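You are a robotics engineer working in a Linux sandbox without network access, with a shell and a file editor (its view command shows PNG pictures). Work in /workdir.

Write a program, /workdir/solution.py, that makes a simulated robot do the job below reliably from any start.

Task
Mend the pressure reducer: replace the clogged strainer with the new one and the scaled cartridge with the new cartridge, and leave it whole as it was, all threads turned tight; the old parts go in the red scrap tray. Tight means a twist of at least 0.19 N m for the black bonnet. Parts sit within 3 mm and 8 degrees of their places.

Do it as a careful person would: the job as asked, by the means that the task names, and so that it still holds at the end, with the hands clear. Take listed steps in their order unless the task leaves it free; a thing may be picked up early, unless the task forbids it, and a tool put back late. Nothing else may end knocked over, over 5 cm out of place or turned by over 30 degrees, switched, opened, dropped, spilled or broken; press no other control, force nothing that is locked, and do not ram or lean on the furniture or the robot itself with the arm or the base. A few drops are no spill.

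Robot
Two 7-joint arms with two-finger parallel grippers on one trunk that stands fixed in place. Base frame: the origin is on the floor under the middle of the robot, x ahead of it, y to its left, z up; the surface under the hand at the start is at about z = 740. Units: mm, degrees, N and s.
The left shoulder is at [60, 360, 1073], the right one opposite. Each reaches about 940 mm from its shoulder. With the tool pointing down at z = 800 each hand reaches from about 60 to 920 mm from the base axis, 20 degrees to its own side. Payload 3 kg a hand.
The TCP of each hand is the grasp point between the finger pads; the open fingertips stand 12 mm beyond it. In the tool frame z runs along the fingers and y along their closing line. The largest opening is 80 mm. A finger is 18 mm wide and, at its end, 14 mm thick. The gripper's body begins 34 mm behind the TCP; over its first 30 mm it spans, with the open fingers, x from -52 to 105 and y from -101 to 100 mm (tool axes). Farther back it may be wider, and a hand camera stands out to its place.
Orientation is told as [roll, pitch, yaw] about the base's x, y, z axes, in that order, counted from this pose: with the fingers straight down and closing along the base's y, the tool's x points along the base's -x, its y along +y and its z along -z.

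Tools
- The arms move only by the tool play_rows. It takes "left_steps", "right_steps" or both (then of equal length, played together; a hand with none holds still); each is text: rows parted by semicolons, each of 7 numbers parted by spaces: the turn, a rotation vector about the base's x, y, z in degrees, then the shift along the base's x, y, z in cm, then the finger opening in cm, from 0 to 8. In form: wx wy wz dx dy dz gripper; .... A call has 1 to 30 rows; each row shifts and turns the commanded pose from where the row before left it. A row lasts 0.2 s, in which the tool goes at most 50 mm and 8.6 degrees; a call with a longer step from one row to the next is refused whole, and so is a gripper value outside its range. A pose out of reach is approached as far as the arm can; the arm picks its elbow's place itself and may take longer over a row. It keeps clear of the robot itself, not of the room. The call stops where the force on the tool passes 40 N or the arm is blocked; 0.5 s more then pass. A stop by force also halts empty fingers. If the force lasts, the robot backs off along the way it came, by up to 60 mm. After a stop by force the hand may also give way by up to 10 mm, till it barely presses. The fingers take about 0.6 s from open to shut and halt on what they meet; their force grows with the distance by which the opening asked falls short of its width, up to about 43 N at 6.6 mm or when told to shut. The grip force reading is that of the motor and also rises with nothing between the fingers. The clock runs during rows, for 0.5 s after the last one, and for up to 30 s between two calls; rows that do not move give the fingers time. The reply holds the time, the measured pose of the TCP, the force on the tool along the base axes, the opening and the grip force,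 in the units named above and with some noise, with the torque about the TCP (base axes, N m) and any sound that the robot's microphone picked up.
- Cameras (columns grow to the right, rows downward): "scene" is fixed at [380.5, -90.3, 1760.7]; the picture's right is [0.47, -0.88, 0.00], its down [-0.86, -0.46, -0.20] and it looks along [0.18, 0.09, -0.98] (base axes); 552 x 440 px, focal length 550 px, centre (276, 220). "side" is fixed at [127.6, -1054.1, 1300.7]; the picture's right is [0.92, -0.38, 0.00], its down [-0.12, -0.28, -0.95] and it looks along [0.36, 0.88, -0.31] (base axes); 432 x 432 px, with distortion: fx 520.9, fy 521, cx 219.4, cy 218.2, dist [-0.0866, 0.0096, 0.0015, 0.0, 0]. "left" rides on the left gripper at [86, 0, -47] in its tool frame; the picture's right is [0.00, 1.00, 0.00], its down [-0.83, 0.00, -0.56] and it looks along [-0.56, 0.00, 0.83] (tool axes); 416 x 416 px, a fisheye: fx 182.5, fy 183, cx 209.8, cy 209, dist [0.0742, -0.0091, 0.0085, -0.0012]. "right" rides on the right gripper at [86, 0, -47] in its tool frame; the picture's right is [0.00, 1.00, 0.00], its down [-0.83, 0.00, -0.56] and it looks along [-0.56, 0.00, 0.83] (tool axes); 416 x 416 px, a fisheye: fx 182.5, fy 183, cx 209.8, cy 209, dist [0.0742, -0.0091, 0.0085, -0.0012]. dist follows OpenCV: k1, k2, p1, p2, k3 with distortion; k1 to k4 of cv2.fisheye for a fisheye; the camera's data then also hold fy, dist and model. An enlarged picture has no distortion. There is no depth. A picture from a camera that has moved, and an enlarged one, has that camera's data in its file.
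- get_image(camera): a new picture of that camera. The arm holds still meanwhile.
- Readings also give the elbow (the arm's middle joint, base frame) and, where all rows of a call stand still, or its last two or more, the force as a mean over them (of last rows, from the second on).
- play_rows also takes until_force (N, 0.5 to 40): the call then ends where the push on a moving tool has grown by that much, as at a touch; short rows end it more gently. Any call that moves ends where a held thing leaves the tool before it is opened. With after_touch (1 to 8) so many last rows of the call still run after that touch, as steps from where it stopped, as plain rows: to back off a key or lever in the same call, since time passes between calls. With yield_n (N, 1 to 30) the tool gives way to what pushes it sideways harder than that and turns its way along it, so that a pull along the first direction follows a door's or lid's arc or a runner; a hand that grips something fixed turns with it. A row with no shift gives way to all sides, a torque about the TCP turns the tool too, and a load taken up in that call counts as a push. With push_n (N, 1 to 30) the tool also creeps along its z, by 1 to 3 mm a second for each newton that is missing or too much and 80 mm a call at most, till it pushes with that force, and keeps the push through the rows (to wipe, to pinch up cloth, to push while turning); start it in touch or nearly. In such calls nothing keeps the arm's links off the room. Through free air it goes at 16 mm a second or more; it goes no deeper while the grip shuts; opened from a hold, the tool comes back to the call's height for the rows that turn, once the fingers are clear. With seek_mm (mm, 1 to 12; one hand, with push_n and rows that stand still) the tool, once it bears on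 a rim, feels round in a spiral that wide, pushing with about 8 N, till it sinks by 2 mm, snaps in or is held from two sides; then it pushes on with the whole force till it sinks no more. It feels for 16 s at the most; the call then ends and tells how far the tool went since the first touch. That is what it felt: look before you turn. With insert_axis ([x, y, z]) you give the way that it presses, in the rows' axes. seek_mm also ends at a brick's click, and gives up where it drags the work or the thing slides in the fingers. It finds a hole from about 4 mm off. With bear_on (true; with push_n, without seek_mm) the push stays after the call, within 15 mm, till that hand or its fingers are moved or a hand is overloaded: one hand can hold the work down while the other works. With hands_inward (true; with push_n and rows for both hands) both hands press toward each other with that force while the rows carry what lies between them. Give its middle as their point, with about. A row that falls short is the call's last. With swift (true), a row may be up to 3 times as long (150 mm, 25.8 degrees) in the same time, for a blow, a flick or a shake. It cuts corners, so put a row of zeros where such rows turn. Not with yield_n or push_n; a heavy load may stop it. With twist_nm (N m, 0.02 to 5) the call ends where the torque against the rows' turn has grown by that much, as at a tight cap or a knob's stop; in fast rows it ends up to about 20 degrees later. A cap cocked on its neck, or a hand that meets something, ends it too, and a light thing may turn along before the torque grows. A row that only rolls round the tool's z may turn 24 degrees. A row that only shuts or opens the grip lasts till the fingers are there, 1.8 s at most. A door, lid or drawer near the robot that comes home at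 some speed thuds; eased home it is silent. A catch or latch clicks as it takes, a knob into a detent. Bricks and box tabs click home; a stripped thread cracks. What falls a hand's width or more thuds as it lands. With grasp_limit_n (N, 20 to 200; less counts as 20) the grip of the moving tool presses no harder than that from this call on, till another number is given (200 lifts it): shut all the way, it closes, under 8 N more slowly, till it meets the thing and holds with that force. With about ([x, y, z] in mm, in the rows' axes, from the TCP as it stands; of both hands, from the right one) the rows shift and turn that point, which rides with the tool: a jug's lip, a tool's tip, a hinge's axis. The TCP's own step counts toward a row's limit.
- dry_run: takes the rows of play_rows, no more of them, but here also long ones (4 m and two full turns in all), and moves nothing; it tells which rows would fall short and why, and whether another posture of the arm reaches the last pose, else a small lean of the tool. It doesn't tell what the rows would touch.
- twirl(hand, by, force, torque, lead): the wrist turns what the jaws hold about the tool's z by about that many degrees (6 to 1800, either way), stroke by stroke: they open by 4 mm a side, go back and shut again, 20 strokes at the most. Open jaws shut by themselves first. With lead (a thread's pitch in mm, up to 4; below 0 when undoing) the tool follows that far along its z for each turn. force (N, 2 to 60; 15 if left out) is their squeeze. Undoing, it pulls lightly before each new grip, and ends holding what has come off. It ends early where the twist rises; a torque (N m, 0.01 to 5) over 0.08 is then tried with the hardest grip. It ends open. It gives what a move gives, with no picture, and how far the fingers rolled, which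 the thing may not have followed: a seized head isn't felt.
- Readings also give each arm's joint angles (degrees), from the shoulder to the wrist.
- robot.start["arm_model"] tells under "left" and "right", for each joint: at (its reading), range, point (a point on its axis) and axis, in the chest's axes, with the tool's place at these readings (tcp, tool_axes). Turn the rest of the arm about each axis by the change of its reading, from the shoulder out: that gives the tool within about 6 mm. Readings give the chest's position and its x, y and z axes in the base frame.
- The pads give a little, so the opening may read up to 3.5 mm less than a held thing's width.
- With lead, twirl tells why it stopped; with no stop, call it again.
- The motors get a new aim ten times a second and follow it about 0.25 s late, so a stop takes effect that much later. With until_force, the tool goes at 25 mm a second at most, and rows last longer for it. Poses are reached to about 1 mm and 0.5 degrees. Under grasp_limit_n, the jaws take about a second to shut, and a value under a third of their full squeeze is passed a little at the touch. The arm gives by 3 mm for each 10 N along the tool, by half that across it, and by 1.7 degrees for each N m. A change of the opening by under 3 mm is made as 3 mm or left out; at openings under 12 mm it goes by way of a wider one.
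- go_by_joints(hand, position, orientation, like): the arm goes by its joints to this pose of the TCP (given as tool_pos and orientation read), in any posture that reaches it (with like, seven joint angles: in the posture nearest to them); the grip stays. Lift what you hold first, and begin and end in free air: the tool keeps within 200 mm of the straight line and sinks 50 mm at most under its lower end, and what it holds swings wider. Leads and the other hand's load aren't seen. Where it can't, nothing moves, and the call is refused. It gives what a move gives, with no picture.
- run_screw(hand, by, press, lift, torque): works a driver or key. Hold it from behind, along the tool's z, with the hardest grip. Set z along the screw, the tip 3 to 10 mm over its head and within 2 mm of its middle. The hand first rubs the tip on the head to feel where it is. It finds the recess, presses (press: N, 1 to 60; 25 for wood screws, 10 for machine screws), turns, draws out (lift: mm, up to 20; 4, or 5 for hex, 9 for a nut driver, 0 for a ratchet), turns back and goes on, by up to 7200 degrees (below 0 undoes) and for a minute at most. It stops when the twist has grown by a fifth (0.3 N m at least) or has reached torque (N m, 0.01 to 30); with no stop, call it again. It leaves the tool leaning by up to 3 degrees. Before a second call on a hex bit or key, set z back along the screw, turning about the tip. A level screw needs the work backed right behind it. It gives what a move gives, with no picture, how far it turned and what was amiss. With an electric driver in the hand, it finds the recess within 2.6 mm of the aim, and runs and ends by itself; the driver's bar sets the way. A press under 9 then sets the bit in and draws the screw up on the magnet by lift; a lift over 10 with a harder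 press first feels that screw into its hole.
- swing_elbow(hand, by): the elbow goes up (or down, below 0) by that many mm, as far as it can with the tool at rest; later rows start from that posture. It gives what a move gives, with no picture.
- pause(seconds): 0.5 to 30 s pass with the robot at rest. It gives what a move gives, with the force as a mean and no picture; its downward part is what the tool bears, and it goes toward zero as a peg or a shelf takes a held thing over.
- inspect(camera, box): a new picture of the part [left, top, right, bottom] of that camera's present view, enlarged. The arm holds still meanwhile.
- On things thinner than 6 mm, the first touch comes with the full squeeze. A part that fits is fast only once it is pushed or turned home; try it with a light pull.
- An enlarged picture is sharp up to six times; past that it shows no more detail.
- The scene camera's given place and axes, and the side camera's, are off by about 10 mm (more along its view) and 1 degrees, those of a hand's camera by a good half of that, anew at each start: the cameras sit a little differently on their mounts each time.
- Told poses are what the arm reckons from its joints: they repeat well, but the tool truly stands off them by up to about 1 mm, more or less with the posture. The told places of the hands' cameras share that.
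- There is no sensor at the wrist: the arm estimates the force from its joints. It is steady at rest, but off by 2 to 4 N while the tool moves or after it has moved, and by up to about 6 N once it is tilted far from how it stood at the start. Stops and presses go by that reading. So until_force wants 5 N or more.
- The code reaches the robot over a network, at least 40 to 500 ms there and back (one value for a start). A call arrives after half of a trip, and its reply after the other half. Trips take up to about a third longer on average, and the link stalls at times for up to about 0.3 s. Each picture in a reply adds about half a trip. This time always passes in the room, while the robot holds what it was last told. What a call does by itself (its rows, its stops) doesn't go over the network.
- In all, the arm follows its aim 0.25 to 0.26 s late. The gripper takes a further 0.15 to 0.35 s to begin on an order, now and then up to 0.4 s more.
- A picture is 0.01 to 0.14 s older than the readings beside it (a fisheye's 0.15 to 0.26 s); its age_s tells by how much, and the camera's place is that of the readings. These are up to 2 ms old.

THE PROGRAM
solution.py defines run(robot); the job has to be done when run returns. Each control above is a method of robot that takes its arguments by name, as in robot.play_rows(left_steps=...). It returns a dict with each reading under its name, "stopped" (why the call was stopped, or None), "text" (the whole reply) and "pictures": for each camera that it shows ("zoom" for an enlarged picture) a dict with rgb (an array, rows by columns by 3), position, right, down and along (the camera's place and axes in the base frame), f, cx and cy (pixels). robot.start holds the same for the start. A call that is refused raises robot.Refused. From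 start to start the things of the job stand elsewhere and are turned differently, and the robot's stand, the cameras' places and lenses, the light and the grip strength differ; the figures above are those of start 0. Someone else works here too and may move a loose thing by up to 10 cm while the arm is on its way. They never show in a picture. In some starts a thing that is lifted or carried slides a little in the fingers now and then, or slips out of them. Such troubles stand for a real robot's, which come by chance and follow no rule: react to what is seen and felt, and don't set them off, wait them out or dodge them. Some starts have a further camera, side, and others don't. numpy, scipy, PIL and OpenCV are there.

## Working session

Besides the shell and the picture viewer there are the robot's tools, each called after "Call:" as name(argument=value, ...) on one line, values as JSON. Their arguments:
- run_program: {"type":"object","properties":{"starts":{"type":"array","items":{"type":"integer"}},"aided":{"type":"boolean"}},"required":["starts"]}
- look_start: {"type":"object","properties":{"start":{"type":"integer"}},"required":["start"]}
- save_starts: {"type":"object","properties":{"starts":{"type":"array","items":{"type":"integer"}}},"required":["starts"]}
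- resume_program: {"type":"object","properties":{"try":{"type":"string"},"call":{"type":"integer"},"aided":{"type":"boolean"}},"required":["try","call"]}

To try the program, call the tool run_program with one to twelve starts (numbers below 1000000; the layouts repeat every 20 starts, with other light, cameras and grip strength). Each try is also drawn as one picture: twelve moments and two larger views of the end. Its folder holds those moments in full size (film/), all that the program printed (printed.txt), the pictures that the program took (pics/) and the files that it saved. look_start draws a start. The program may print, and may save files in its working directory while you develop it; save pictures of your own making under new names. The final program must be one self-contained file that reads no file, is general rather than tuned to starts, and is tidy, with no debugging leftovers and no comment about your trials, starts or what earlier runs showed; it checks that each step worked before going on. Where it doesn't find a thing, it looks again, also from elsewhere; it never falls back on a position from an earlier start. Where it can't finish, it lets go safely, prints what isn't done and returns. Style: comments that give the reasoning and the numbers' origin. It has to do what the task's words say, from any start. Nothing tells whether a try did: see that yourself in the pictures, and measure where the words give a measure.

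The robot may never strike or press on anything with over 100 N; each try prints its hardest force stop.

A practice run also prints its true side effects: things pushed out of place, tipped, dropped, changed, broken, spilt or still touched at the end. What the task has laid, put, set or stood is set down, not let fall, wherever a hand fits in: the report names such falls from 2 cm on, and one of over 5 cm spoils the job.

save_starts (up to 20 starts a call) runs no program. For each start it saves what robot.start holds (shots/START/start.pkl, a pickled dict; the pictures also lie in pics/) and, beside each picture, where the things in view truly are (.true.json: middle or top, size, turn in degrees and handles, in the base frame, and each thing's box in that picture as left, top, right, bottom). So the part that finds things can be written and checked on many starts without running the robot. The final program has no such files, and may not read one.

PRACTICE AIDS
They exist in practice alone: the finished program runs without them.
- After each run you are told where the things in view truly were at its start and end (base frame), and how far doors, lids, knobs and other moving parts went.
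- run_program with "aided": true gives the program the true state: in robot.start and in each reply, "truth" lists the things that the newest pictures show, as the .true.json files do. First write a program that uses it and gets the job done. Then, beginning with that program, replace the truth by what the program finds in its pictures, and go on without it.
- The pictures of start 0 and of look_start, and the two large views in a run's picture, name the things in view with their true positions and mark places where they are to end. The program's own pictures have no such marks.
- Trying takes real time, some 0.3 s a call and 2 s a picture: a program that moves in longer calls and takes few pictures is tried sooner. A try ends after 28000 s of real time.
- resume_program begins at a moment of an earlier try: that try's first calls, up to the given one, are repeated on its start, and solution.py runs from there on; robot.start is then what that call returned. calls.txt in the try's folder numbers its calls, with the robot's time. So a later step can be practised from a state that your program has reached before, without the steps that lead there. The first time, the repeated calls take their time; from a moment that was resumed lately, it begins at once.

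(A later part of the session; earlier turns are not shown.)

```bash
cd /workdir/dev; cat src/p1.py
```

```text
"""Mends the pressure reducer with the right arm and its hand camera.

The leaflet gives the order: bonnet, spring with its plate and slip ring come off and are stood on
the mat, the old cartridge and strainer go in the scrap tray, and the valve is built up again with
the new ones. Every part is a turned shape, so one routine finds them all: colour gives a rough
place and the edges of the known outline give the exact one, on the bench and in the fingers.

Units are mm, degrees and N. Places are in the base frame; a "height" counts from the bench top.
"""
import contextlib
import functools
import heapq
import itertools
import math
from collections import namedtuple

import cv2
import numpy as np
from scipy import ndimage, optimize
from scipy.spatial.transform import Rotation

UP = np.array([0.0, 0.0, 1.0])
DOWN = np.diag([-1.0, 1.0, -1.0])   # the tool's axes at orientation [0, 0, 0]
NOMINAL_BENCH = 740.0               # from the task; it only starts the search and is then measured


class Trouble(Exception):
    """A step went wrong in a way that a new look and another go can mend."""


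class OutOfReach(Trouble):
    """The arm fell short of where it was sent."""


class GiveUp(Exception):
    """The job can't be finished."""


def unit(v):
    return v / np.maximum(np.linalg.norm(v, axis=-1, keepdims=True), 1e-9)


def turn(degrees):
    return Rotation.from_rotvec(degrees, degrees=True).as_matrix()


def attitude(angles):
    """The tool's axes for [roll, pitch, yaw]."""
    return Rotation.from_euler('xyz', angles, degrees=True).as_matrix() @ DOWN


def frame(axis):
    """Some right-handed axes whose third is the given one."""
    x = unit(np.cross([0, 1, 0] if abs(axis[1]) < 0.9 else [1, 0, 0], axis))
    return np.column_stack([x, np.cross(axis, x), axis])


def direction(tilt, heading):
    tilt, heading = math.radians(tilt), math.radians(heading)
    return np.array([math.sin(tilt) * math.cos(heading), math.sin(tilt) * math.sin(heading), math.cos(tilt)])


def angle(a, b):
    return math.degrees(math.acos(np.clip(a @ b, -1, 1)))


def lattice(*axes):
    return np.stack(np.meshgrid(*axes, indexing='ij'), -1).reshape(-1, len(axes))


def within(points, centre, heading, half):
    """How far inside a level rectangle the points lie; below zero outside it."""
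    ways = np.column_stack([direction(90, heading), direction(90, heading + 90)])
    return (half - abs((points - centre) @ ways)).min(-1)


def disc(radius):
    return cv2.getStructuringElement(cv2.MORPH_ELLIPSE, (2 * int(radius) + 1,) * 2)


def sample(image, uv):
    """The image between its pixels, zero outside. remap limits a map's sides, hence the folding."""
    flat = uv.reshape(-1, 2).astype(np.float32)
    folded = np.pad(flat, ((0, 1024 - len(flat) % 1024), (0, 0))).reshape(-1, 1024, 2)
    values = cv2.remap(image, folded, None, cv2.INTER_LINEAR)
    return values.reshape(-1, *image.shape[2:])[:len(flat)].reshape(*uv.shape[:-1], *image.shape[2:])


# ------------------------------------------------------------------------------------------ parts

# Ranges of log(red / green), log(blue / green) and log(brightest), each counted from the mat's own
# colour, which takes out the lamp and the camera's cast. They span each paint from light to shade.
COLOURS = {
    'green': [((-0.5, 0.13), (-0.8, 0.16), (-1.1, 0.6))],
    'black': [((-9, 9), (-9, 9), (-9, -0.55)), ((0.14, 0.5), (-0.35, 0.5), (-9, 0.1))],   # and its grey sheen
    'brass': [((0.27, 0.66), (-9, -0.25), (-1.2, 9))],
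    'yellow': [((0.3, 0.6), (-9, -0.4), (-0.8, 9))],
    'red': [((0.8, 9), (-1.1, 0.4), (-1.2, 9))],
    'brown': [((0.52, 0.95), (-1.3, -0.05), (-1.3, 0.65))],
    'white': [((0.13, 0.42), (-0.1, 0.32), (0.05, 9))],
    'blue': [((-9, 0.2), (0.38, 9), (-1.4, 9))],
    'dull': [((-0.3, 0.5), (-0.9, 0.3), (-1.0, 9))],   # mesh and scale, which look much like the mat
}


class Solid:
    """A turned shape. The outline runs from the foot up the outside as (radius, z, colour to the next).
    If it only stands in for a finer shape, guises holds that at its different turns."""

    CELL = 0.2
    CLARITY = 1.0   # how much of its edges shows at best

    def __init__(self, outline, guises=None):
        self.rz, self.guises = np.array([corner[:2] for corner in outline], float), guises or [self]
        self.radius, self.height = self.rz.max(0)
        section = np.zeros((int(self.height / self.CELL) + 5, int(self.radius / self.CELL) + 4), np.uint8)
        cv2.fillPoly(section, [np.round(self.rz / self.CELL + [0, 1]).astype(np.int32)], 1)
        # Shrunk by a cell, so that a point on the skin does not hide itself.
        self.section = cv2.erode(section, np.ones((3, 3), np.uint8), borderType=cv2.BORDER_REFLECT) > 0
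        skin, paint = [], []
        for (*start, colour), (*end, _) in zip(outline, outline[1:]):
            for r, z in np.linspace(start, end, int(math.dist(start, end) / 0.6) + 2):
                skin.append(self.circle(r, z, 0.6))
                paint += [colour] * len(skin[-1])
        self.skin, self.paint = np.vstack(skin), np.array(paint)
        self.colours = sorted(set(paint) - {''})

    @staticmethod
    def circle(r, z, step):
        around = np.linspace(0, 2 * math.pi, int(2 * math.pi * r / step), endpoint=False)
        return np.column_stack([r * np.cos(around), r * np.sin(around), np.full(len(around), z)])

    def inside(self, points):
        rows, columns = self.section.shape
        r = np.minimum(np.hypot(points[..., 0], points[..., 1]) / self.CELL + 0.5, columns - 1)
        z = np.clip(points[..., 2] / self.CELL + 1.5, 0, rows - 1)
        return self.section[z.astype(int), r.astype(int)]

    def rest(self, axis):
        """How high its middle lies when it touches a level top with its axis so."""
        r, z = self.rz.T
        return np.max(r * math.hypot(*axis[:2]) - (z - self.height / 2) * axis[2])

    def edges(self, eye, step):
        """Points and tangents of its rims, and of its flanks as seen from the eye (own axes)."""
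        points = [self.circle(r, z, step) for r, z in self.rz]
        tangents = [unit(np.cross(UP, rim)) for rim in points]
        bearing, away = math.atan2(eye[1], eye[0]), math.hypot(eye[0], eye[1])
        for (r0, z0), (r1, z1) in zip(self.rz, self.rz[1:]):
            if z1 - z0 < 2:
                continue
            reach = r0 + (r1 - r0) / (z1 - z0) * (eye[2] - z0)
            if abs(reach) < away:
                for side in (bearing + math.acos(reach / away), bearing - math.acos(reach / away)):
                    ends = np.array([[r * math.cos(side), r * math.sin(side), z] for r, z in ((r0, z0), (r1, z1))])
                    points.append(np.linspace(*ends, int((z1 - z0) / step) + 2)[1:-1])
                    tangents.append(np.tile(unit(ends[1] - ends[0]), (len(points[-1]), 1)))
        return np.vstack(points), np.vstack(tangents)

    @functools.cache
    def template(self, polar):
        """Its look from far off at this angle to its axis, as (colour, places, weight of each).

        Places lie along and across the axis from its middle. Each colour counts for the part where
        it belongs and against it just outside, so that a big patch of that colour scores little.
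        """
        points = self.skin - [0, 0, self.height / 2]
        order = np.argsort(points @ direction(polar, 0))
        half = int(math.hypot(self.radius, self.height / 2)) + 8
        cells = np.round(np.column_stack([points @ direction(polar - 90, 0), points[:, 1]])).astype(int) + half
        picture = np.full((2 * half + 1,) * 2, '-', self.paint.dtype)
        picture[tuple(cells[order].T)] = self.paint[order]
        gap, nearest = ndimage.distance_transform_edt(picture == '-', return_indices=True)
        inner = {c: np.argwhere(picture == c) for c in self.colours if np.sum(picture == c) > 25}
        total = sum(math.sqrt(len(cells)) for cells in inner.values())
        marks = []
        for colour, cells in inner.items():
            outer = np.argwhere((gap > 1.5) & (gap < 5) & (picture[tuple(nearest)] == colour))
            share = math.sqrt(len(cells)) / total
            for places, weight in ((cells, share), (outer, -0.7 * share)):
                if len(places) > 10 and (weight > 0 or colour != 'dull'):
                    places = np.random.default_rng(0).permutation(places)[:40] - half
                    marks.append((colour, places.astype(np.float32), weight / len(places)))
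        return marks


class Coil(Solid):
    """The spring's wire, with its end at a share of a turn: seven turns, of which the outer ones are closed."""

    OUTLINE = [(0, 0, 'red'), (12, 0.5, 'red'), (12, 39.5, 'red'), (8.6, 40, ''), (8.6, 1, ''), (0, 1, '')]
    MIDDLE, WIRE, TURNS, HEIGHTS = 10.3, 1.8, (0, 0.75, 6.25, 7), (2, 3.8, 36.2, 38)
    CLARITY = 0.8   # many of its edges are red on red

    def __init__(self, share):
        super().__init__(self.OUTLINE)
        self.share = share

    def wire(self, turns):
        around = 2 * math.pi * (turns + self.share)
        return np.stack([self.MIDDLE * np.cos(around), self.MIDDLE * np.sin(around),
                         np.interp(turns, self.TURNS, self.HEIGHTS)], -1)

    def inside(self, points):
        inside = abs(np.hypot(points[..., 0], points[..., 1]) - self.MIDDLE) < self.WIRE
        x, y, z = points[inside].T
        share = np.arctan2(y, x) / (2 * math.pi) - self.share
        turns = np.clip(share + np.round(np.interp(z, self.HEIGHTS, self.TURNS) - share), 0, self.TURNS[-1])
        inside[inside] = np.linalg.norm(points[inside] - self.wire(turns), axis=-1) < self.WIRE - self.CELL
        return inside

    def edges(self, eye, step):
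        turns = np.arange(0, self.TURNS[-1], step / (2 * math.pi * self.MIDDLE))
        middle = self.wire(turns)
        tangents = unit(self.wire(turns + 0.001) - middle)
        aside = self.WIRE * unit(np.cross(tangents, eye - middle))
        return np.vstack([middle + aside, middle - aside]), np.vstack([tangents, tangents])


class Body:
    """A solid at a place: the middle of its foot and the way from there to its top."""

    def __init__(self, solid, foot, axis=UP):
        self.solid, self.foot, self.axis = solid, np.array(foot, float), np.array(axis, float)
        self.rot = frame(self.axis)
        self.centre = self.foot + self.axis * solid.height / 2
        self.tilt = angle(self.axis, UP)
        self.upright = self.tilt < 12

    @classmethod
    def about(cls, solid, centre, axis):
        return cls(solid, centre - axis * solid.height / 2, axis)

    def inside(self, points):
        return self.solid.inside((points - self.foot) @ self.rot)

    def skin(self, every):
        return self.foot + self.solid.skin[::every] @ self.rot.T

    def nudged(self, change):
        """Shifted by the first three numbers and tipped about its middle by the last two."""
        return Body.about(self.solid, self.centre + change[:3], turn(self.rot[:, :2] @ change[3:]) @ self.axis)

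    def carried(self, rot, shift):
        return Body(self.solid, rot @ self.foot + shift, rot @ self.axis)

    def shaped(self, solid):
        return Body(solid, self.foot, self.axis)

    def reversed(self):
        return Body.about(self.solid, self.centre, -self.axis)


# The outlines were measured in enlarged pictures from the hand camera, to about 0.2 mm.
def strainer(mesh, flange):
    return Solid([(0, 0, mesh), (14.2, 1.1, mesh), (14.2, 30, flange), (19, 30.3, flange), (19, 38.6, flange),
                  (13.3, 39, flange), (12.1, 37.8, ''), (12.1, 30, ''), (0, 30, '')])


def cartridge(barrel, metal):
    return Solid([(0, 0, barrel), (11.6, 1.5, barrel), (11.6, 34, 'black'), (19, 34.5, 'black'), (19, 39.5, 'black'),
                  (13.9, 40, metal), (14, 42, metal), (13, 43, metal), (7.6, 43, metal), (7.6, 57.5, metal),
                  (6.1, 59, metal), (0, 59, '')])


BONNET = Solid([(0, 0, 'black'), (24.4, 0.2, 'black'), (24.7, 32.8, 'black'), (21.8, 36, 'black'), (18.1, 36, 'black'),
                (18.1, 85, 'black'), (16.1, 87, 'black'), (6.8, 87, 'brass'), (6.7, 92, 'brass'), (4, 92.4, 'brass'),
                (3.9, 101.6, 'brass'), (0, 102, '')])
RING = Solid([(14.5, 0.7, 'yellow'), (19, 0.4, 'yellow'), (19, 7.6, 'yellow'), (15.3, 8, 'yellow'),
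              (14.5, 7.2, 'yellow'), (14.5, 0.7, '')])
SPRING = Solid(Coil.OUTLINE, [Coil(eighth / 8) for eighth in range(8)])
PLATE = Solid([(0, 0, 'brass'), (6, 0, 'brass'), (7.4, 1.4, 'brass'), (7.4, 7, 'brass'), (12.4, 7.3, 'brass'),
               (12.5, 10, 'brass'), (11.5, 11, 'brass'), (7, 11, 'brass'), (7, 21, 'brass'), (6, 22, 'brass'), (0, 22, '')])
VALVE = Solid([(0, 0, 'brass'), (22.8, 0, 'brass'), (23, 38, 'brass'), (21, 40, 'brass'), (19.5, 40, 'brass'),
               (19.5, 51, 'brass'), (18.5, 52, 'brass'), (16.2, 52, 'brass'), (15, 50.7, ''), (15, 36, ''), (0, 36, '')])
PIPES = Solid([(0, 0, ''), (11, 0, ''), (11, 39, ''), (18, 39, ''), (18, 55, ''), (14.5, 55, ''), (14.5, 139, ''),
               (18, 139, ''), (18, 155, ''), (11, 155, ''), (11, 194, ''), (0, 194, '')])
VALVE_FOOT, PIPES_HEIGHT = 22, 42
BASE_HALF, BASE_HEIGHT = np.array([92, 37]), 6            # the blue plate under the valve
TRAY_HALF, TRAY_HEIGHT, TRAY_FLOOR = np.array([57.5, 45]), 28, 4
THREAD_PITCH, THREAD_LENGTH = 2, 7

# key: the colour that it is sought by. seat: the height of its foot in the whole valve, and onto: what
# guides it there. hold: how far up from its foot the fingers end, 2 mm over what is wider or under it.
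# waist: where it is taken when it has fallen over. doubt: how far off a measured height may be.
Part = namedtuple('Part', 'solid key seat onto hold waist doubt')
PARTS = {
    'bonnet': Part(BONNET, 'black', 66, 'valve', 61, 72, 2.5),
    'spring plate': Part(PLATE, 'brass', 125, 'spring', 12.8, 9, 2.5),
    'spring': Part(SPRING, 'red', 92, 'new cartridge', 27, 20, 4),
    'slip ring': Part(RING, 'yellow', 89, 'new cartridge', 1.8, 4, 2),
    'old cartridge': Part(cartridge('dull', 'dull'), 'black', 49, 'old strainer', 45, 37, 2.5),
    'old strainer': Part(strainer('brown', 'brown'), 'brown', 44, 'valve', 32, 34, 2.5),
    'new strainer': Part(strainer('dull', 'white'), 'white', 44, 'valve', 32, 34, 2.5),
    'new cartridge': Part(cartridge('blue', 'brass'), 'black', 49, 'new strainer', 45, 37, 2.5),
}
OLD, NEW = ('old cartridge', 'old strainer'), ('new strainer', 'new cartridge')
REVERSIBLE = ('spring', 'slip ring')


def attitudes(tilts, step):
    """Axes that stand upright, on their heads, and at these tilts all round, that many degrees apart."""
    return [UP, -UP, *(direction(tilt, heading) for tilt in tilts
                       for heading in np.arange(0, 360, step / math.sin(math.radians(tilt))))]


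# By their outlines the parts come to rest at tilts of 50 to 120 degrees; less, if they lean on something.
FEW_AXES, MANY_AXES = attitudes((50, 80, 100, 120), 30), attitudes((10, 21, 35, 50, 65, 79, 93, 107, 120), 6)


# ----------------------------------------------------------------------------------------- vision
< truncated lines 311-344 >
...p.maximum(z, 1)
        return np.stack([lens['f'] * x * scale + lens['cx'] - 0.5,
                         lens.get('fy', lens['f']) * y * scale + lens['cy'] - 0.5], -1)

    def sees(self, points, others):
        """Which points are in the picture, with neither the hand nor one of the others in front."""
        uv = self.project(points)
        size = np.array(self.rgb.shape[1::-1])
        seen = np.all((uv > 3) & (uv < size - 4), axis=-1)
        if self.picture.get('model') == 'fisheye':
            seen &= np.linalg.norm(uv - size / 2, axis=-1) < size[0] / 2 - 4
        steps = np.concatenate([np.arange(0.5, 8, 0.5), np.arange(8, 90, 2), np.arange(90, 330, 6)])
        toward = self.eye - points
        reach = np.minimum(steps, np.linalg.norm(toward, axis=1, keepdims=True))
        rays = points[:, None] + unit(toward)[:, None] * reach[..., None]
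        for other in [*others, self.hand]:
            seen[seen] = ~other.inside(rays[seen]).any(1)
        return seen

    def colour(self, name):
        """How well each pixel fits this colour, from 0 to 1. The 6 keeps dark grain from counting."""
        if 'tones' not in self.maps:
            tone = np.log((cv2.GaussianBlur(self.rgb, (0, 0), 0.6) + 6) / (self.mat + 6)).astype(np.float32)
            self.maps['tones'] = tone[..., 0] - tone[..., 1], tone[..., 2] - tone[..., 1], tone.max(2)
        if name not in self.maps:
            fits = [[np.clip(0.5 + np.minimum(tone - low, high - tone) / ramp, 0, 1)
                     for tone, (low, high), ramp in zip(self.maps['tones'], ranges, (0.1, 0.15, 0.5))]
                    for ranges in COLOURS[name]]
            self.maps[name] = np.min(fits, 1).max(0)
        return self.maps[name]

    def edge_map(self, blur):
        """Each pixel's edge as a vector at twice its angle. Its length levels off at 1, and the
        slopes are those of log colour, so that a faint rim in the shade counts like a bright one."""
        if blur not in self.maps:
            tone = cv2.GaussianBlur(np.log(self.rgb + 25), (0, 0), blur)
            dx, dy = (cv2.Sobel(tone, cv2.CV_32F, *way, scale=blur / 8) for way in ((1, 0), (0, 1)))
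            size = np.sqrt((dx * dx + dy * dy).sum(2))
            doubled = np.dstack([(dx * dx - dy * dy).sum(2), (2 * dx * dy).sum(2)])
            self.maps[blur] = doubled / (size * (size + 0.04) + 1e-9)[..., None]
        return self.maps[blur]

    def outline(self, body, others, step):
        """The body's visible edge points, as pixels, normals, and the pixels' answer to a nudge."""
        points, tangents = body.solid.edges((self.eye - body.foot) @ body.rot, step)
        points = body.foot + points @ body.rot.T
        seen = self.sees(points, [body, *others])
        points, uv = points[seen], self.project(points[seen])
        along = unit(self.project(points + 0.1 * tangents[seen] @ body.rot.T) - uv)
        moves = [*np.eye(3), *(np.radians(np.cross(way, points - body.centre)) for way in body.rot.T[:2])]
        answer = np.stack([(self.project(points + 0.1 * move) - uv) / 0.1 for move in moves], -1)
        return uv, np.column_stack([along[:, 1], -along[:, 0]]), answer

    def nearest_edges(self, uv, normals, reach):
        """How far along its normal each pixel is from a like edge, and how clear that edge is."""
        if 'soft' not in self.maps:
            self.maps['soft'] = cv2.GaussianBlur(np.sqrt(self.rgb), (0, 0), 0.8)
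        steps = np.arange(-reach - 1, reach + 1.01, 0.5)
        line = uv[:, None] + steps[:, None] * normals[:, None]
        tones = sample(self.maps['soft'], line)
        slope = np.linalg.norm(tones[:, 2:] - tones[:, :-2], axis=2)
        before, here, after = slope[:, :-2], slope[:, 1:-1], slope[:, 2:]
        likeness = (sample(self.edge_map(1), line[:, 2:-2]) * doubled(normals)[:, None]).sum(2)
        merit = np.maximum(likeness, 0) * ((here >= before) & (here > after))
        best = np.arange(len(uv)), np.argmax(merit * np.exp(-(steps[2:-2] / reach) ** 2), 1)
        vertex = 0.25 * (before - after)[best] / np.minimum((before - 2 * here + after)[best], -1e-6)
        return steps[2:-2][best[1]] + np.clip(vertex, -0.25, 0.25), merit[best]

    def likeness(self, body, others):
        """The share of the body's visible skin that has its colour, in the worst of its colours.
        None if too little of it shows to tell."""
        every = len(body.solid.skin) // 700 + 1
        points, paint = body.skin(every), body.solid.paint[::every]
        seen = self.sees(points, [body, *others])
        shares = [sample(self.colour(c), self.project(points[seen & (paint == c)])).mean()
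                  for c in body.solid.colours if np.sum(seen & (paint == c)) >= 12]
        return min(shares) if shares else None


def doubled(normals):
    x, y = normals.T
    return np.column_stack([x * x - y * y, 2 * x * y]).astype(np.float32)


def edge_scores(edge_map, uv, normals, answer, shifts):
    """How well an outline lies on like edges after each of the shifts."""
    places = uv + (shifts @ answer.reshape(-1, 3).T).reshape(len(shifts), -1, 2)
    return (sample(edge_map, places) * doubled(normals)).sum(2).mean(1)


def best_of(fits):
    return max(fits, key=lambda result: result[1])


def refine(view, body, others, guess, span, tilt, reaches):
    """Draws the outline onto the nearest edges (Gauss-Newton), with a weak pull towards the guess.
    Gives the body and the share of its outline that then lies on an edge."""
    stiffness = np.diag([0, 0, 0, tilt ** -2, tilt ** -2])
    stiffness[:3, :3] = np.linalg.inv(span @ span.T)
    for reach in reaches:
        uv, normals, answer = view.outline(body, others, 1.5)
        if len(uv) < 30:
            return body, 0
        off, merit = view.nearest_edges(uv, normals, reach)
        slopes = (normals[:, :, None] * answer).sum(1)
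        pull = np.concatenate([guess.centre - body.centre, np.degrees(np.cross(body.axis, guess.axis) @ body.rot[:, :2])])
        change = np.zeros(5)
        for _ in range(5):
            # Neighbouring points err alike, so each counts for a third; far ones hardly count.
            weight = merit / 3 / (1 + (3 * (off - slopes @ change) / reach) ** 2) ** 2
            change = np.linalg.solve(slopes.T @ (slopes * weight[:, None]) + stiffness,
                                     slopes.T @ (weight * off) + stiffness @ pull)
        body = body.nudged(change)
    return body, np.mean(merit * np.exp(-0.5 * (off - slopes @ change) ** 2))


def search(view, guess, others, span, tilt):
    """Slides the outline over the picture, and refines the three best places."""
    uv, normals, answer = view.outline(guess, others, 2.5)
    if len(uv) < 20:
        return guess, 0
    answer = answer[:, :, :3] @ span
    slopes = (normals[:, :, None] * answer).sum(1)
    # The search is spaced by what shows: finely across the view, coarsely along it.
    power, ways = np.linalg.eigh(slopes.T @ slopes / len(uv))
    pixels = np.sqrt(np.maximum(power, 1e-9))
    spacing = 1.3
    while np.prod(2 * (pixels // spacing) + 1) > 9000:
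        spacing *= 1.15
    offsets = lattice(*(np.arange(-n, n + 1) * spacing for n in pixels // spacing))
    offsets = offsets[np.linalg.norm(offsets / pixels, axis=1) <= 1]
    shifts = offsets / pixels @ ways.T
    scores = edge_scores(view.edge_map(1 if spacing < 2 else 2), uv, normals, answer, shifts)
    reaches = (3, 2, 1.5, 1.5) if tilt < 1 else (5, 4, 3, 2, 1.5, 1.5)
    found = []
    for _ in range(3):
        best = np.argmax(scores)
        start = guess.nudged(np.concatenate([span @ shifts[best], [0, 0]]))
        found.append(refine(view, start, others, guess, span, tilt, reaches))
        scores[np.linalg.norm(offsets - offsets[best], axis=1) < 1.9 * spacing] = -1
    return best_of(found)


def fit(view, guess, others, span, tilt=0.01):
    """The body near the guess that suits the picture best, and how well (0 to 1).

    span holds the half axes of the room to search, tilt is how far it may lean from the guess.
    """
    # A coil's turn and its distance can make up for each other; of like fits the one nearest the guess wins.
    body, score = max((search(view, guess.shaped(guise), others, span, tilt) for guise in guess.solid.guises),
                      key=lambda found: found[1] - 0.05 * np.sum(np.linalg.solve(span, found[0].centre - guess.centre) ** 2))
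    body, score = body.shaped(guess.solid), score / body.solid.CLARITY
    # Edges alone can be had from clutter; the colours must be right too, in half of it at least.
    return body, score * min(1, 2 * (view.likeness(body, others) or 0))


def colour_scores(view, solid, centres, axis):
    """How much the picture looks like the solid with this axis, at each of the centres."""
    toward = unit(view.eye - centres)
    cosine = np.clip(toward @ axis, -1, 1)
    along = unit(axis - cosine[:, None] * toward + [1e-6, 0, 0])
    uv = view.project(centres)
    ways = np.stack([view.project(centres + way) - uv for way in (along, np.cross(toward, along))], 1)
    polars = 10 * np.round(np.degrees(np.arccos(cosine)) / 10).astype(int)
    scores = np.zeros(len(centres))
    for polar in np.unique(polars):
        these = polars == polar
        for colour, places, weight in solid.template(polar):
            scores[these] += weight * sample(view.colour(colour), uv[these, None] + places @ ways[these]).sum(1)
    return scores


def suggestions(view, part, ground, axes, count):
    """The likeliest places by colour alone, a radius apart, of the part resting on the points of ground."""
    solid = part.solid
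    size = view.picture['f'] * solid.radius / np.linalg.norm(view.eye - ground, axis=1).min()
    nearby = cv2.blur(view.colour(part.key), (int(2 * size) + 1,) * 2)
    rows = []
    for axis in axes:
        centres = ground + UP * solid.rest(axis)
        centres = centres[sample(nearby, view.project(centres)) > 0.04]
        rows.append(np.column_stack([colour_scores(view, solid, centres, axis), centres, np.tile(axis, (len(centres), 1))]))
    rows = np.vstack(rows)
    bodies = []
    while len(bodies) < count and np.any(rows[:, 0] > 0.25):
        best = rows[np.argmax(rows[:, 0])]
        bodies.append(Body.about(solid, best[1:4], best[4:]))
        rows = rows[np.linalg.norm((rows - best)[:, 1:3], axis=1) > solid.radius]
    return bodies


def identify(view, guess, others):
    """Like fit, for a part that may lie any way round near the guess.

    Colour tells the place for each axis, but hardly the axis. So all that it doesn't rule out are
    tried against blurred edges, and the best four, with the upright one, are fitted.
    """
    solid = guess.solid
    wide, near = np.linspace(-1, 1, 9) * max(12, solid.height / 4), np.linspace(-6, 6, 9)
    ground, shifts = guess.centre - UP * solid.rest(guess.axis) + lattice(wide, wide, [0]), lattice(near, near, [0])

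    def exposure(points):
        # In plain view over a third of the rims shows. A sliver of them would suit anything.
        return min(1, 4 * len(points) * 3 / (2 * math.pi * solid.rz[:, 0].sum()))

    colours = np.array([colour_scores(view, solid, ground + UP * solid.rest(axis), axis) for axis in MANY_AXES])
    rated = []
    for axis, scores in zip(MANY_AXES, colours):
        if scores.max() > colours.max() - 0.2 or axis is UP:
            body = Body.about(solid, ground[np.argmax(scores)] + UP * solid.rest(axis), axis)
            uv, normals, answer = view.outline(body.shaped(solid.guises[0]), others, 3)
            if len(uv) > 12:
                edges = edge_scores(view.edge_map(3), uv, normals, answer[:, :, :3], shifts) * exposure(uv)
                rated.append((edges.max() + 0.3 * scores.max(), body.carried(np.eye(3), shifts[np.argmax(edges)])))
    starts = []
    for _, body in sorted(rated, key=lambda entry: -entry[0]):
        if body.tilt == 0 or len(starts) < 4 and all(angle(body.axis, other.axis) > 9 for other in starts):
            starts.append(body)

    def fitted(start, span):
        body, score = fit(view, start, others, np.diag(span), 6)
        return body, score * exposure(view.outline(body, others, 3)[0])

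    found = [fitted(start, (4, 4, 6)) for start in (guess, *starts)]
    return best_of([*found, fitted(best_of(found)[0], (2, 2, 2))])


def mat_colour(picture):
    """The middle colour of all that is plainly green (hue 80 to 170 degrees), or None if that is little."""
    green = cv2.inRange(cv2.cvtColor(picture['rgb'], cv2.COLOR_RGB2HSV), (40, 40, 30), (85, 255, 255)) > 0
    return np.median(picture['rgb'][green], 0) if green.mean() > 0.03 else None


def calibrate(sightings):
    """The camera's mount and a point's place, from sightings of that point in many postures."""
    def misfit(unknowns):
        mount, place = unknowns[:6], unknowns[6:]
        # The task puts the mount some 6 mm and 0.6 degrees off, and more along the view.
        errors = [mount / [3, 3, 10, 0.5, 0.5, 0.5]]
        for view, seen in sightings:
            eye = view.picture['position'] + view.told @ mount[:3]
            error = (place - eye) @ view.told @ turn(mount[3:]) - (seen - view.eye) @ view.rot
            errors.append(error / (0.4 + (np.linalg.norm(seen - eye) / 300) ** 2 * np.array([0.3, 0.3, 1.5])))
        return np.concatenate(errors)

    unknowns = optimize.least_squares(misfit, [0] * 6 + list(sightings[-1][1]), loss='soft_l1', f_scale=2).x
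    return unknowns[:6], unknowns[6:]


class Tray(namedtuple('Tray', 'centre heading')):
    def inside(self, points):
        """Whether the points lie in its walls."""
        return (abs(within(points, *self, TRAY_HALF) - 3) < 3) & (points[..., 2] < self.centre[2] + TRAY_HEIGHT)


def fit_tray(view, ground, others):
    """The tray over the reddest part of the ground, or None if that isn't shaped like it."""
    rim = ground + UP * TRAY_HEIGHT
    red = sample(view.colour('red'), view.project(rim))
    middle = rim.reshape(-1, 3)[np.argmax(cv2.blur(red, (21, 21)))]
    near = np.linalg.norm(rim - middle, axis=-1) < 100
    near[near] = view.sees(rim[near], others)
    rim, red = rim[near], red[near]
    below = (rim - view.eye) / (view.eye[2] - middle[2])

    def covered(place):
        # Sight lines are followed from the rim down to the foot, which is 5 mm smaller all round.
        depth = [within(rim + below * TRAY_HEIGHT * share, [*place[:2], 0], place[2], TRAY_HALF - 5 * share)
                 for share in (0, 0.5, 1)]
        return np.clip(0.5 + np.max(depth, 0) / 6, 0, 1)

    if len(red) < 800:
        return None
    place = min((optimize.least_squares(lambda place: covered(place) - red, [*middle[:2], heading])
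                 for heading in (10, 55, 100, 145)), key=lambda result: result.cost).x
    if abs(covered(place) - red).sum() < 0.35 * covered(place).sum():
        return Tray(np.array([*place[:2], middle[2] - TRAY_HEIGHT]), place[2])
    return None
```

```bash
cd /workdir/dev; sed -n 308,348p src/p1.py
```

```text
# ----------------------------------------------------------------------------------------- vision

class Hand:
    """Where the fingers and the gripper's body hide things from the camera."""

    def __init__(self, pos, rot, gap):
        self.pos, self.rot, self.gap = pos, rot, gap

    def inside(self, points):
        x, y, z = np.moveaxis((points - self.pos) @ self.rot, -1, 0)
        out = abs(y) - self.gap / 2
        finger = (abs(x) < 10) & (z < 13) & (out > 0.3 * np.maximum(-z - 14, 0) - 0.5)
        return finger & (out < 15 + np.clip(-z - 3, 0, 14)) | (abs(x) < 24) & (z < -32)


class View:
    """A picture with its camera, corrected by the mount's shift and turn (camera axes)."""

    def __init__(self, picture, mount, hand, mat):
        self.picture, self.hand, self.mat = picture, hand, mat
        self.told = np.column_stack([picture['right'], picture['down'], picture['along']])
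        self.eye = picture['position'] + self.told @ mount[:3]
        self.rot = self.told @ turn(mount[3:])
        self.rgb = picture['rgb'].astype(np.float32)
        self.maps = {}

    def project(self, points):
        lens = self.picture
        x, y, z = np.moveaxis((points - self.eye) @ self.rot, -1, 0)
        if lens.get('model') == 'fisheye':
            r = np.maximum(np.hypot(x, y), 1e-9)
            off_axis = np.minimum(np.arctan2(r, z), math.pi / 2)
            scale = off_axis * np.polyval([*lens['dist'][::-1], 1], off_axis ** 2) / r
        else:
            scale = 1 / np.maximum(z, 1)
        return np.stack([lens['f'] * x * scale + lens['cx'] - 0.5,
                         lens.get('fy', lens['f']) * y * scale + lens['cy'] - 0.5], -1)

    def sees(self, points, others):
```

```bash
cd /workdir/dev; sed -n 1,470p src/p2.py
```

```text
# ------------------------------------------------------------------------------------------- room

def block(low, high, step):
    """Points on the faces of a box."""
    points = lattice(*(np.linspace(a, b, math.ceil((b - a) / step) + 1) for a, b in zip(low, high)))
    return points[np.any((points == low) | (points == high), axis=1)]


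# The gripper's body, its plug, the camera's stalk, the wrist and the last links, in tool axes. The
# task gives the first 30 mm; the rest was measured in the side camera. All reach 4 mm too far forward.
GRIPPER = np.vstack([block((-22, -101, -110), (22, 101, -30), 12), block((-52, -18, -85), (-22, 18, -36), 12),
                     block((22, -18, -100), (115, 18, -36), 12), block((-50, -85, -170), (50, 85, -101), 20),
                     *(Solid.circle(r, z, 20) for r, z in ((75, -166), (95, -166), (115, -166), (115, -200),
                                                           (115, -245), (115, -290)))])


def hand_shape(opening):
    """Points of the hand, with fingertips 1 mm longer than they are."""
    finger = np.vstack([block((-9, 0, -2), (9, 14, 13), 7), block((-9, 6, -30), (9, 26, -12), 9)]) + [0, opening / 2, 0]
    return np.vstack([GRIPPER, finger, finger * [1, -1, 1]])


class Room:
    """A map of how high things stand, as it is and with everything grown sideways by 1 to 5 cells."""

    CELL = 4

    def __init__(self, corner, heights):
        self.corner = corner
        self.grown = np.dstack([cv2.dilate(heights, disc(cells)) for cells in range(6)]) + corner[2]

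    @classmethod
    def cells(cls, points, corner, shape):
        return tuple(np.clip((points[..., k] - corner[k]) / cls.CELL + 0.5, 0, shape[k] - 1).astype(int) for k in (0, 1))

    def rise(self, points):
        """How far the points have to rise to clear each of the maps."""
        return (self.grown[self.cells(points, self.corner, self.grown.shape)] - points[:, 2:]).max(0)

    def clearance(self, points):
        """How far they could stray sideways, up to 20 mm. Below zero they touch something."""
        return self.CELL * (np.sum(self.rise(points) <= 0) - 1)


class Bench:
    """The bench round the valve. Whatever hides the green mat in all the views counts as in the way."""

    def __init__(self, centre, views):
        self.centre, self.tray = centre, None
        reach = np.arange(-400, 401, Room.CELL)
        self.ground = (centre + lattice(reach, reach, [0])).reshape(len(reach), len(reach), 3)
        green = np.zeros(self.ground.shape[:2], bool)
        for view in views:
            # Within 50 degrees of straight down the camera has none of the hand in view.
            steep = np.linalg.norm((self.ground - view.eye)[..., :2], axis=-1) < 1.2 * (view.eye - centre)[2]
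            green |= steep & (sample(view.colour('green'), view.project(self.ground)) > 0.5)
        labels, _ = ndimage.label(ndimage.binary_opening(ndimage.binary_closing(green), disc(2)))
        bare = labels == np.argmax(np.bincount(labels[labels > 0], minlength=2))
        # A strip of mat is over 120 mm deep, and only the leaflet hides its far side over more than 140 mm.
        columns = np.flatnonzero(bare.sum(0) * Room.CELL > 120)
        if len(columns) < 50:
            raise GiveUp('the mat is nowhere to be seen')
        x = self.ground[..., 0]
        far = ndimage.grey_closing(ndimage.grey_opening(np.where(bare, x, -np.inf).max(0)[columns], 15), 35)
        self.behind = x - np.interp(np.arange(len(reach)), columns, far)   # behind the leaflet's foot
        near = np.median(np.where(bare, x, np.inf).min(0)[columns])
        self.top = (x >= near) & (self.behind < 0)
        self.mat = self.top & (np.arange(len(reach)) >= columns[0]) & (np.arange(len(reach)) <= columns[-1])
        self.clutter = self.mat & ~bare
        blue = self.ground[sample(views[-1].colour('blue'), views[-1].project(self.ground + UP * BASE_HEIGHT)) > 0.5]
        self.pipe_heading = max(range(180), key=lambda way: np.clip(within(blue, centre, way, BASE_HALF + 3), 0, 6).sum())
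        self.clutter &= within(self.ground, centre, self.pipe_heading, BASE_HALF) < -10

    @property
    def level(self):
        return self.centre[2]

    def cell(self, points):
        return Room.cells(points, self.ground[0, 0], self.ground.shape)

    def explain(self, body):
        """A part that has been found explains the patch where it and its shadow hide the mat."""
        self.clutter &= np.linalg.norm((self.ground - body.centre)[..., :2], axis=-1) > body.solid.radius + 12

    def room(self, bodies, clutter=40.0):
        """The other job's fittings are up to 40 mm high. The leaflet is 265, and leans back by 0.45 mm a mm."""
        heights = np.maximum(clutter * self.clutter, np.clip(self.behind / 0.45, 0, 280))
        heights[within(self.ground, self.centre, self.pipe_heading, BASE_HALF) > -2] = BASE_HEIGHT
        if self.tray:
            inside = within(self.ground, *self.tray, TRAY_HALF)
            heights[inside > -1] = TRAY_HEIGHT
            heights[inside > 8] = TRAY_FLOOR
        for body in bodies:
            skin = body.skin(5)
            np.maximum.at(heights, self.cell(skin), skin[:, 2] - self.level)
        return Room(self.ground[0, 0], heights.astype(np.float32))

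    def spots(self, arms):
        """Places on the mat, 16 mm apart and handy for those arms, each with a cost. Ahead and to the
        right of the valve, what slips is least likely to roll off the bench or out of reach."""
        inland = ndimage.distance_transform_edt(self.mat)[::4, ::4] * Room.CELL
        return [(spot, 0.04 * math.dist(spot, self.centre + [100, -70, 0])) for spot in self.ground[::4, ::4][inland > 45]
                if 60 < math.dist(spot, self.centre) < 260 and all(arm.handy(spot) for arm in arms)]

    def tray_ends(self):
        """Two places 48 mm apart: the 38 mm parts then clear each other and the walls by 8 mm or more."""
        centre, heading = self.tray
        ends = [centre + UP * TRAY_FLOOR + way * direction(90, heading) for way in (24, -24)]
        return sorted(ends, key=lambda end: -math.dist(end, self.centre))


# A pose of the hand. Its cost is weighed against the worth of its clearance, which is 7 for the
# first 4 mm, 12 for 12 mm and 15 at the most.
Pose = namedtuple('Pose', 'pos angles cost')


def ranked(poses, room, shape):
    """Yields (merit, pose) for the poses in which the shape touches nothing, the best first.
    A pose is only tried against the map once it could be the best."""
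    queue = sorted((pose.cost - 15, index, False, pose) for index, pose in enumerate(poses))
    while queue:
        rank, index, tried, pose = heapq.heappop(queue)
        if tried:
            yield -rank, pose
        elif (clearance := room.clearance(pose.pos + shape @ attitude(pose.angles).T)) >= 0:
            heapq.heappush(queue, (pose.cost - 15 * math.sqrt(clearance / 20), index, True, pose))


YAWS = np.arange(-55, 186, 15)    # the right wrist turns that far at any place on the mat; the left mirrors it
PAD = 3                           # the middle of the 18 mm square pads, along the tool's z
SPARE = 6                         # the open fingers pass a part by this much on each side


def opening_for(name, skew=0):
    """What lets the fingers pass the part, with their closing line that far off square to its axis."""
    solid, skew = PARTS[name].solid, math.radians(skew)
    return 2 * (solid.radius * math.cos(skew) + solid.height / 2 * math.sin(skew) + SPARE)


def lean_of(axis):
    """The pitch of the hand at which an axis, given in tool axes, points straight up."""
    return math.degrees(math.atan2(axis[0], -axis[2]))


def grasps(name, body, mirror=1, skew=0):
    """Poses in which the fingers straddle the part.

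    An upright part is held above its hold, so that it can be fitted; the hand leans only for room.
    One that lies is taken by its waist, with the hand leaning as far towards its top as it can: the
    bench leaves the gripper's body about 50 degrees on the plug's side and 30 on the camera's.
    Askew it is taken by its middle, or the jaws would squeeze it out.
    """
    part, yaws = PARTS[name], mirror * YAWS
    if 12 <= body.tilt < 168:
        heading = math.degrees(math.atan2(body.axis[1], body.axis[0]))
        yaws = {heading + half + off for half in range(-360, 361, 180) for off in (-skew, skew)}
        yaws = [yaw for yaw in yaws if -105 < mirror * yaw < 235]
    poses = []
    for angles in itertools.product((0, -10, 10) if 45 < body.tilt < 135 else (0,), (0, -15, 15, 30, 40, 45, 50), yaws):
        rot = attitude(angles)
        lean = abs(lean_of(body.axis @ rot)) if skew < 45 else 0
        if name in REVERSIBLE:
            lean = min(lean, 180 - lean)
        if body.upright:
            along = part.hold + 9 * (abs(body.axis @ rot[:, 0]) + abs(body.axis @ rot[:, 2]))
        elif skew:
            along = part.solid.height / 2
        else:
            along = part.waist if body.tilt < 150 else part.solid.height - part.waist
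        # Drawn back a little, the fingertips may clear what they would otherwise touch.
        for back in (0, 1.5) if body.upright else (0, 1.5, 3, 4.5, 6):
            pos = body.foot + body.axis * along - rot[:, 2] * (PAD + back)
            poses.append(Pose(pos, np.array(angles), 0.6 * abs(angles[0]) + 0.1 * abs(angles[1]) + 0.3 * lean + back))
    return poses


# -------------------------------------------------------------------------------------------- arm

class Arm:
    """Moves one hand in straight lines to a place and a [roll, pitch, yaw]."""

    def __init__(self, robot, side):
        self.robot, self.side, self.opening = robot, side, 80
        self.mirror = 1 if side == 'right' else -1
        self.rest = np.array([400, -480 * self.mirror, NOMINAL_BENCH + 410])   # out of the other's way
        self.mount, self.mat, self.last_wide = np.zeros(6), None, None         # of its camera
        self.read(robot.start)
        self.aim, self.aim_angles = self.pos, self.angles

    def read(self, reply):
        self.pos, self.angles, self.gap, self.torque = (
            np.array(reply[f'{self.side}_{name}'], float) for name in ('tool_pos', 'orientation', 'finger_gap', 'torque'))
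        lowest = self.mirror * YAWS.mean() - 180
        self.angles[2] = (self.angles[2] - lowest) % 360 + lowest
        self.rot = attitude(self.angles)

    def offset(self, point):
        """The level way from the shoulder to the point."""
        return point[:2] - [60, -360 * self.mirror]

    def handy(self, point):
        """Pointing down, the hand gets 805 mm from the shoulder at the bench, and less higher up."""
        return np.linalg.norm(self.offset(point)) < 765

    def reckon(self, share):
        """The commanded pose is never told. After a stop it is taken from the measured one, and in
        free air it is drawn halfway there, so that no error stays."""
        self.aim = self.aim + share * (self.pos - self.aim)
        self.aim_angles = self.aim_angles + share * (self.angles - self.aim_angles)

    def rows(self, pos, angles, step, swing):
        """Rows from the commanded pose on. The robot reads two decimals, so each row makes up for
        the rounding before it. A still row at the end lets the arm settle."""
        count = math.ceil(max(np.linalg.norm(pos - self.aim) / step, np.linalg.norm(angles - self.aim_angles) / swing, 1))
        rows, at, rot = [], self.aim, attitude(self.aim_angles)
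        for pose in np.linspace([*self.aim, *self.aim_angles], [*pos, *angles], count + 1)[1:]:
            spin = Rotation.from_matrix(attitude(pose[3:]) @ rot.T).as_rotvec(degrees=True).round(2)
            shift = ((pose[:3] - at) / 10).round(2)
            at, rot = at + 10 * shift, turn(spin) @ rot
            rows.append([*spin, *shift])
        return rows + [[0] * 6]

    def steps(self, rows):
        text = '; '.join(' '.join(f'{value:.2f}' for value in (*row, self.opening / 10)) for row in rows)
        return {f'{self.side}_steps': text}

    def play(self, rows, **options):
        """Gives whether the rows ended at a touch or twist that was asked for."""
        for first in range(0, len(rows), 30):
            reply = self.robot.play_rows(**self.steps(rows[first:first + 30]), **options)
            self.read(reply)
            if reply['stopped'] or 'push_n' in options:
                self.reckon(1)
                if 'push_n' in options or 'was asked' in reply['stopped'] or 'amount asked' in reply['stopped']:
                    return True
                raise Trouble(reply['stopped'].split(';')[0])
        return False

    def go(self, pos=None, angles=None, step=20, swing=8, **options):
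        pos = self.aim if pos is None else np.array(pos, float)
        angles = self.aim_angles if angles is None else np.array(angles, float)
        if self.play(self.rows(pos, angles, step, swing), **options):
            return True
        self.aim, self.aim_angles = pos, angles
        if np.linalg.norm(self.pos - pos) > 8:
            self.reckon(1)
            raise OutOfReach('the arm fell short')
        return False

    def rise(self, height, step=20):
        """Straight up to that height, or as far as the arm gets."""
        if height > self.aim[2] + 1:
            with contextlib.suppress(OutOfReach):
                self.go([*self.aim[:2], height], step=step)

    def reaches(self, pos, angles, height):
        """Whether the arm gets to that height over the pose, and down to it."""
        over = max(height - pos[2], 0)
        rows = self.rows(pos + over * UP, np.array(angles, float), 100, 30) + [[0, 0, 0, 0, 0, -over / 10]]
        return 'every row is in reach' in self.robot.dry_run(**self.steps(rows))['text']

    def grip(self, opening, **options):
        self.opening = opening
        self.play([[0] * 6], **options)


# ---------------------------------------------------------------------------------------- looking

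SURE = 0.35   # a true fit scores over 0.45, and one that has missed its part under 0.25
# From the valve: over it, where the camera has the whole mat in view, and then round about.
VANTAGES = [(86, 0, 300), (0, 0, 300), (60, 150, 300), (60, -150, 300), (110, -260, 320), (-30, -130, 280)]


class Scene:
    """Knows where everything is, keeps that up to date by looking, and moves the hand through it."""

    def __init__(self, robot):
        self.robot, self.left, self.right = robot, Arm(robot, 'left'), Arm(robot, 'right')
        self.arm, self.bench = self.right, None
        self.things = {}       # the bodies whose place is known, but for the held one
        self.lost = {}         # parts that have to be found, each as it was last seen
        self.fallen = None     # the one of them that slipped out of the fingers
        self.doubted = set()   # parts that have been looked for during the present step
        self.held, self.in_hand, self.width = None, None, 0   # its name, body in tool axes and width at the pads

    def carried(self):
        return self.in_hand.carried(self.arm.rot, self.arm.pos)

    def others(self, name):
        """All that may hide the named thing."""
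        bodies = [body for other, body in self.things.items() if other != name]
        if self.held not in (None, name):
            bodies.append(self.carried())
        return bodies + [self.bench.tray] if self.bench.tray and name != 'tray' else bodies

    def seated(self, name, raised=0):
        return Body(PARTS[name].solid, self.bench.centre + UP * (PARTS[name].seat + raised))

    def in_valve(self, body):
        return np.linalg.norm((body.centre - self.bench.centre)[:2]) < 15 and body.centre[2] > self.bench.level + 45

    def in_tray(self, body):
        return within(body.centre, *self.bench.tray, TRAY_HALF) > 8 and body.centre[2] < self.bench.level + 60

    def loose(self):
        return {name: body for name, body in self.things.items() if name in PARTS and not self.in_valve(body)}

    def gripping(self):
        """Whether the shut fingers stand at the part's width. The pads give by up to 3.5 mm."""
        return abs(self.arm.gap - self.width + 1.5) < 3.5

    def shape(self, opening):
        """The hand with what it holds, in tool axes."""
        hand = hand_shape(opening)
        return np.vstack([hand, self.in_hand.skin(61)]) if self.held else hand

    def room(self):
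        return self.bench.room([*self.things.values(), *self.lost.values()])

    def free_height(self):
        """The empty hand passes over the tallest part, wherever on the mat someone may have put that."""
        return 0 if self.held else self.bench.level + BONNET.height + 25

    def travel(self, pos, angles):
        """Up, across and down, clearing all by 8 mm but no higher: what slips then falls the least."""
        arm, room, shape = self.arm, self.room(), self.shape(max(self.arm.opening, self.arm.gap))
        start, end = np.array([*arm.aim[:2], 0, *arm.aim_angles]), np.array([*pos[:2], 0, *angles])
        path = np.linspace(start, end, int(np.linalg.norm(end - start) / 4) + 2)
        height = max(self.free_height(), *(room.rise(pose[:3] + shape @ attitude(pose[3:]).T)[3] + 8 for pose in path))
        step = 12 if self.held else 30
        arm.rise(height, step)
        arm.go([*pos[:2], max(height, pos[2])], angles, step)
        arm.reckon(0.5)
        if height > pos[2] and arm.go(pos, angles, step, until_force=12):
            raise Trouble('the hand met something on the way down')
        if self.held and not self.gripping():
            raise Trouble('it slipped out')

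    def take_arm_for(self, point):
        """The right arm does the job. The left one only fetches what has got out of its reach."""
        arm = self.left if point[1] > 0 and not self.right.handy(point) else self.right
        if arm is not self.arm and not self.held:
            self.travel(self.arm.rest, [0, 0, 0])
            self.arm = arm

    def view(self, picture):
        arm = self.arm
        return View(picture, arm.mount, Hand(arm.pos, arm.rot, arm.gap), arm.mat)

    def wide(self):
        arm = self.arm
        picture = self.robot.get_image(camera=arm.side)['pictures'][arm.side]
        if self.bench is None:
            arm.mat = mat_colour(picture)
        arm.last_wide = self.view(picture)
        return arm.last_wide

    def zoom(self, body):
        """An enlarged view, 110 mm wide or more: finer detail than that isn't in the outlines."""
        arm, old = self.arm, self.arm.last_wide   # the camera rides on the hand, so an older view can aim it
        centre = old.hand.pos + (body.centre - arm.pos) @ arm.rot @ old.hand.rot.T
        size, half = old.rgb.shape[0], max(55, body.solid.height / 2 + 20)
        side = int(np.clip(2 * old.picture['f'] * math.atan(half / math.dist(centre, old.eye)), size / 6, size * 0.6))
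        left, top = (int(at) for at in np.clip(old.project(centre) - side / 2, 0, size - side))
        return self.view(self.robot.inspect(camera=arm.side, box=[left, top, left + side, top + side])['pictures']['zoom'])

    def look_from(self, pos, angles):
        """Takes the hand there, or higher if something is in the way. False if that is out of reach."""
        shape = self.shape(self.arm.opening) @ attitude(angles).T
        pos = pos + UP * max(0, self.room().rise(pos + shape)[-1] + 15, self.free_height() - pos[2])
        if reached := self.arm.reaches(pos, angles, 0):
            self.travel(pos, angles)
        return reached

    def views(self, near):
        """Wide views: from where the hand is, from over that point, and from one vantage after another."""
        yield self.wide()
        for pos in (np.array([near[0] + 40, near[1], self.bench.level + 190]), *(self.bench.centre + VANTAGES)):
            self.take_arm_for(pos)
            if self.look_from(pos, [0, 0, 0]):
                yield self.wide()

    def measure(self, name, span=(8, 8, 4), tilt=3):
        """Corrects the place of a thing from a close look. False if it doesn't show there."""
        guess = self.things[name]
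        if guess.upright:
            guess = Body.about(guess.solid, guess.centre, UP)
        body, score = fit(self.zoom(guess), guess, self.others(name), np.diag(span), tilt)
        if score > SURE:
            self.things[name] = body
        return score > SURE

    def measure_held(self):
        """Corrects how the part sits in the fingers. It can slide along the pads, but not across them."""
        guess, arm = self.carried(), self.arm
        view = self.zoom(guess)
        for span, tilt in (((7, 2, 8), 3), ((12, 2, 14), 10)):
            body, score = fit(view, guess, self.others(self.held), arm.rot @ np.diag(span), tilt)
            if score > SURE:
                self.in_hand = body.carried(arm.rot.T, -arm.pos @ arm.rot)
                break
        return self.carried()

    def lose(self, name):
        self.lost[name] = self.things.pop(name)

    def glance(self):
        """Before the hand goes down: someone may have moved a loose part that stands near."""
        view = self.wide()
        for name, body in self.loose().items():
            if name in self.doubted or self.in_tray(body) or np.linalg.norm((body.centre - self.arm.pos)[:2]) > 160:
                continue
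            likeness = view.likeness(body, self.others(name))
            if likeness is not None and likeness < 0.2 and not self.measure(name):
                self.doubted.add(name)
                self.lose(name)
                raise Trouble(f'the {name} may have been moved')

    def confirm(self, name, body):
        """From far off, a corner of the leaflet or a fitting can look like a part. So it is looked at
        from close by: from other sides if something is in front, and leaning back if it is far out."""
        self.lost[name] = body
        self.take_arm_for(body.centre)
        arm = self.arm
        bearing = math.degrees(math.atan2(*arm.offset(body.centre)[::-1]))
        for angles in ([0, 0, 0], [0, -30, bearing], [0, 0, 90 * arm.mirror], [0, 0, 180 * arm.mirror]):
            if self.look_from(body.centre - 100 * attitude(angles)[:, 2], angles):
                seen, score = identify(self.zoom(body), body, self.others(name))
                if score > SURE + 0.1:
                    self.things[name] = seen.reversed() if name in REVERSIBLE and seen.tilt > 90 else seen
                    del self.lost[name]
                    return True
        return False

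    def recheck(self, name):
        """Looks whether the part is still where it was left. If not, it counts as lost."""
        body = self.things.pop(name)
        self.confirm(name, body)

    def find(self, name, region):
        """Looks for a lost part where it was, back in its seat, and wherever it could rest in that region."""
        part, bench, last = PARTS[name], self.bench, self.lost[name]
        ground = bench.ground.copy()
        ground[..., 2] = bench.room([], clutter=0).grown[..., 0]
        ground = ground[region & (ground[..., 2] < bench.level + 10)]
        for body in self.loose().values():
            ground = ground[np.linalg.norm((ground - body.centre)[:, :2], axis=1) > body.solid.radius]
        if part.key == 'red':   # a corner of the tray would pass for it
            ground = ground[within(ground, *bench.tray, TRAY_HALF) < -8]
        refuted = []
        for view in self.views(last.centre):
            others, found = self.others(name), []
            for guess in (last, self.seated(name, 4), *suggestions(view, part, ground, [UP], 1),
                          *suggestions(view, part, ground, FEW_AXES, 4)):
                fresh = all(math.dist(guess.centre, body.centre) > 8 for body, _ in found + refuted)
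                if fresh and (view.likeness(guess, others) or 0) > 0.1:
                    found.append(identify(self.zoom(guess), guess, others))
                    if found[-1][1] > SURE + 0.2:
                        break
            # A doubtful one is only followed up if it is the best in this view.
            for rank, (body, score) in enumerate(sorted(found, key=lambda result: -result[1])):
                fresh = all(math.dist(body.centre, other.centre) > 8 for other, _ in refuted)
                if fresh and score > SURE - 0.1 * (rank == 0) and region[bench.cell(body.centre)]:
                    if self.confirm(name, body):
                        return True
                    self.lost[name] = last
                    refuted.append((body, score))
        return False
```

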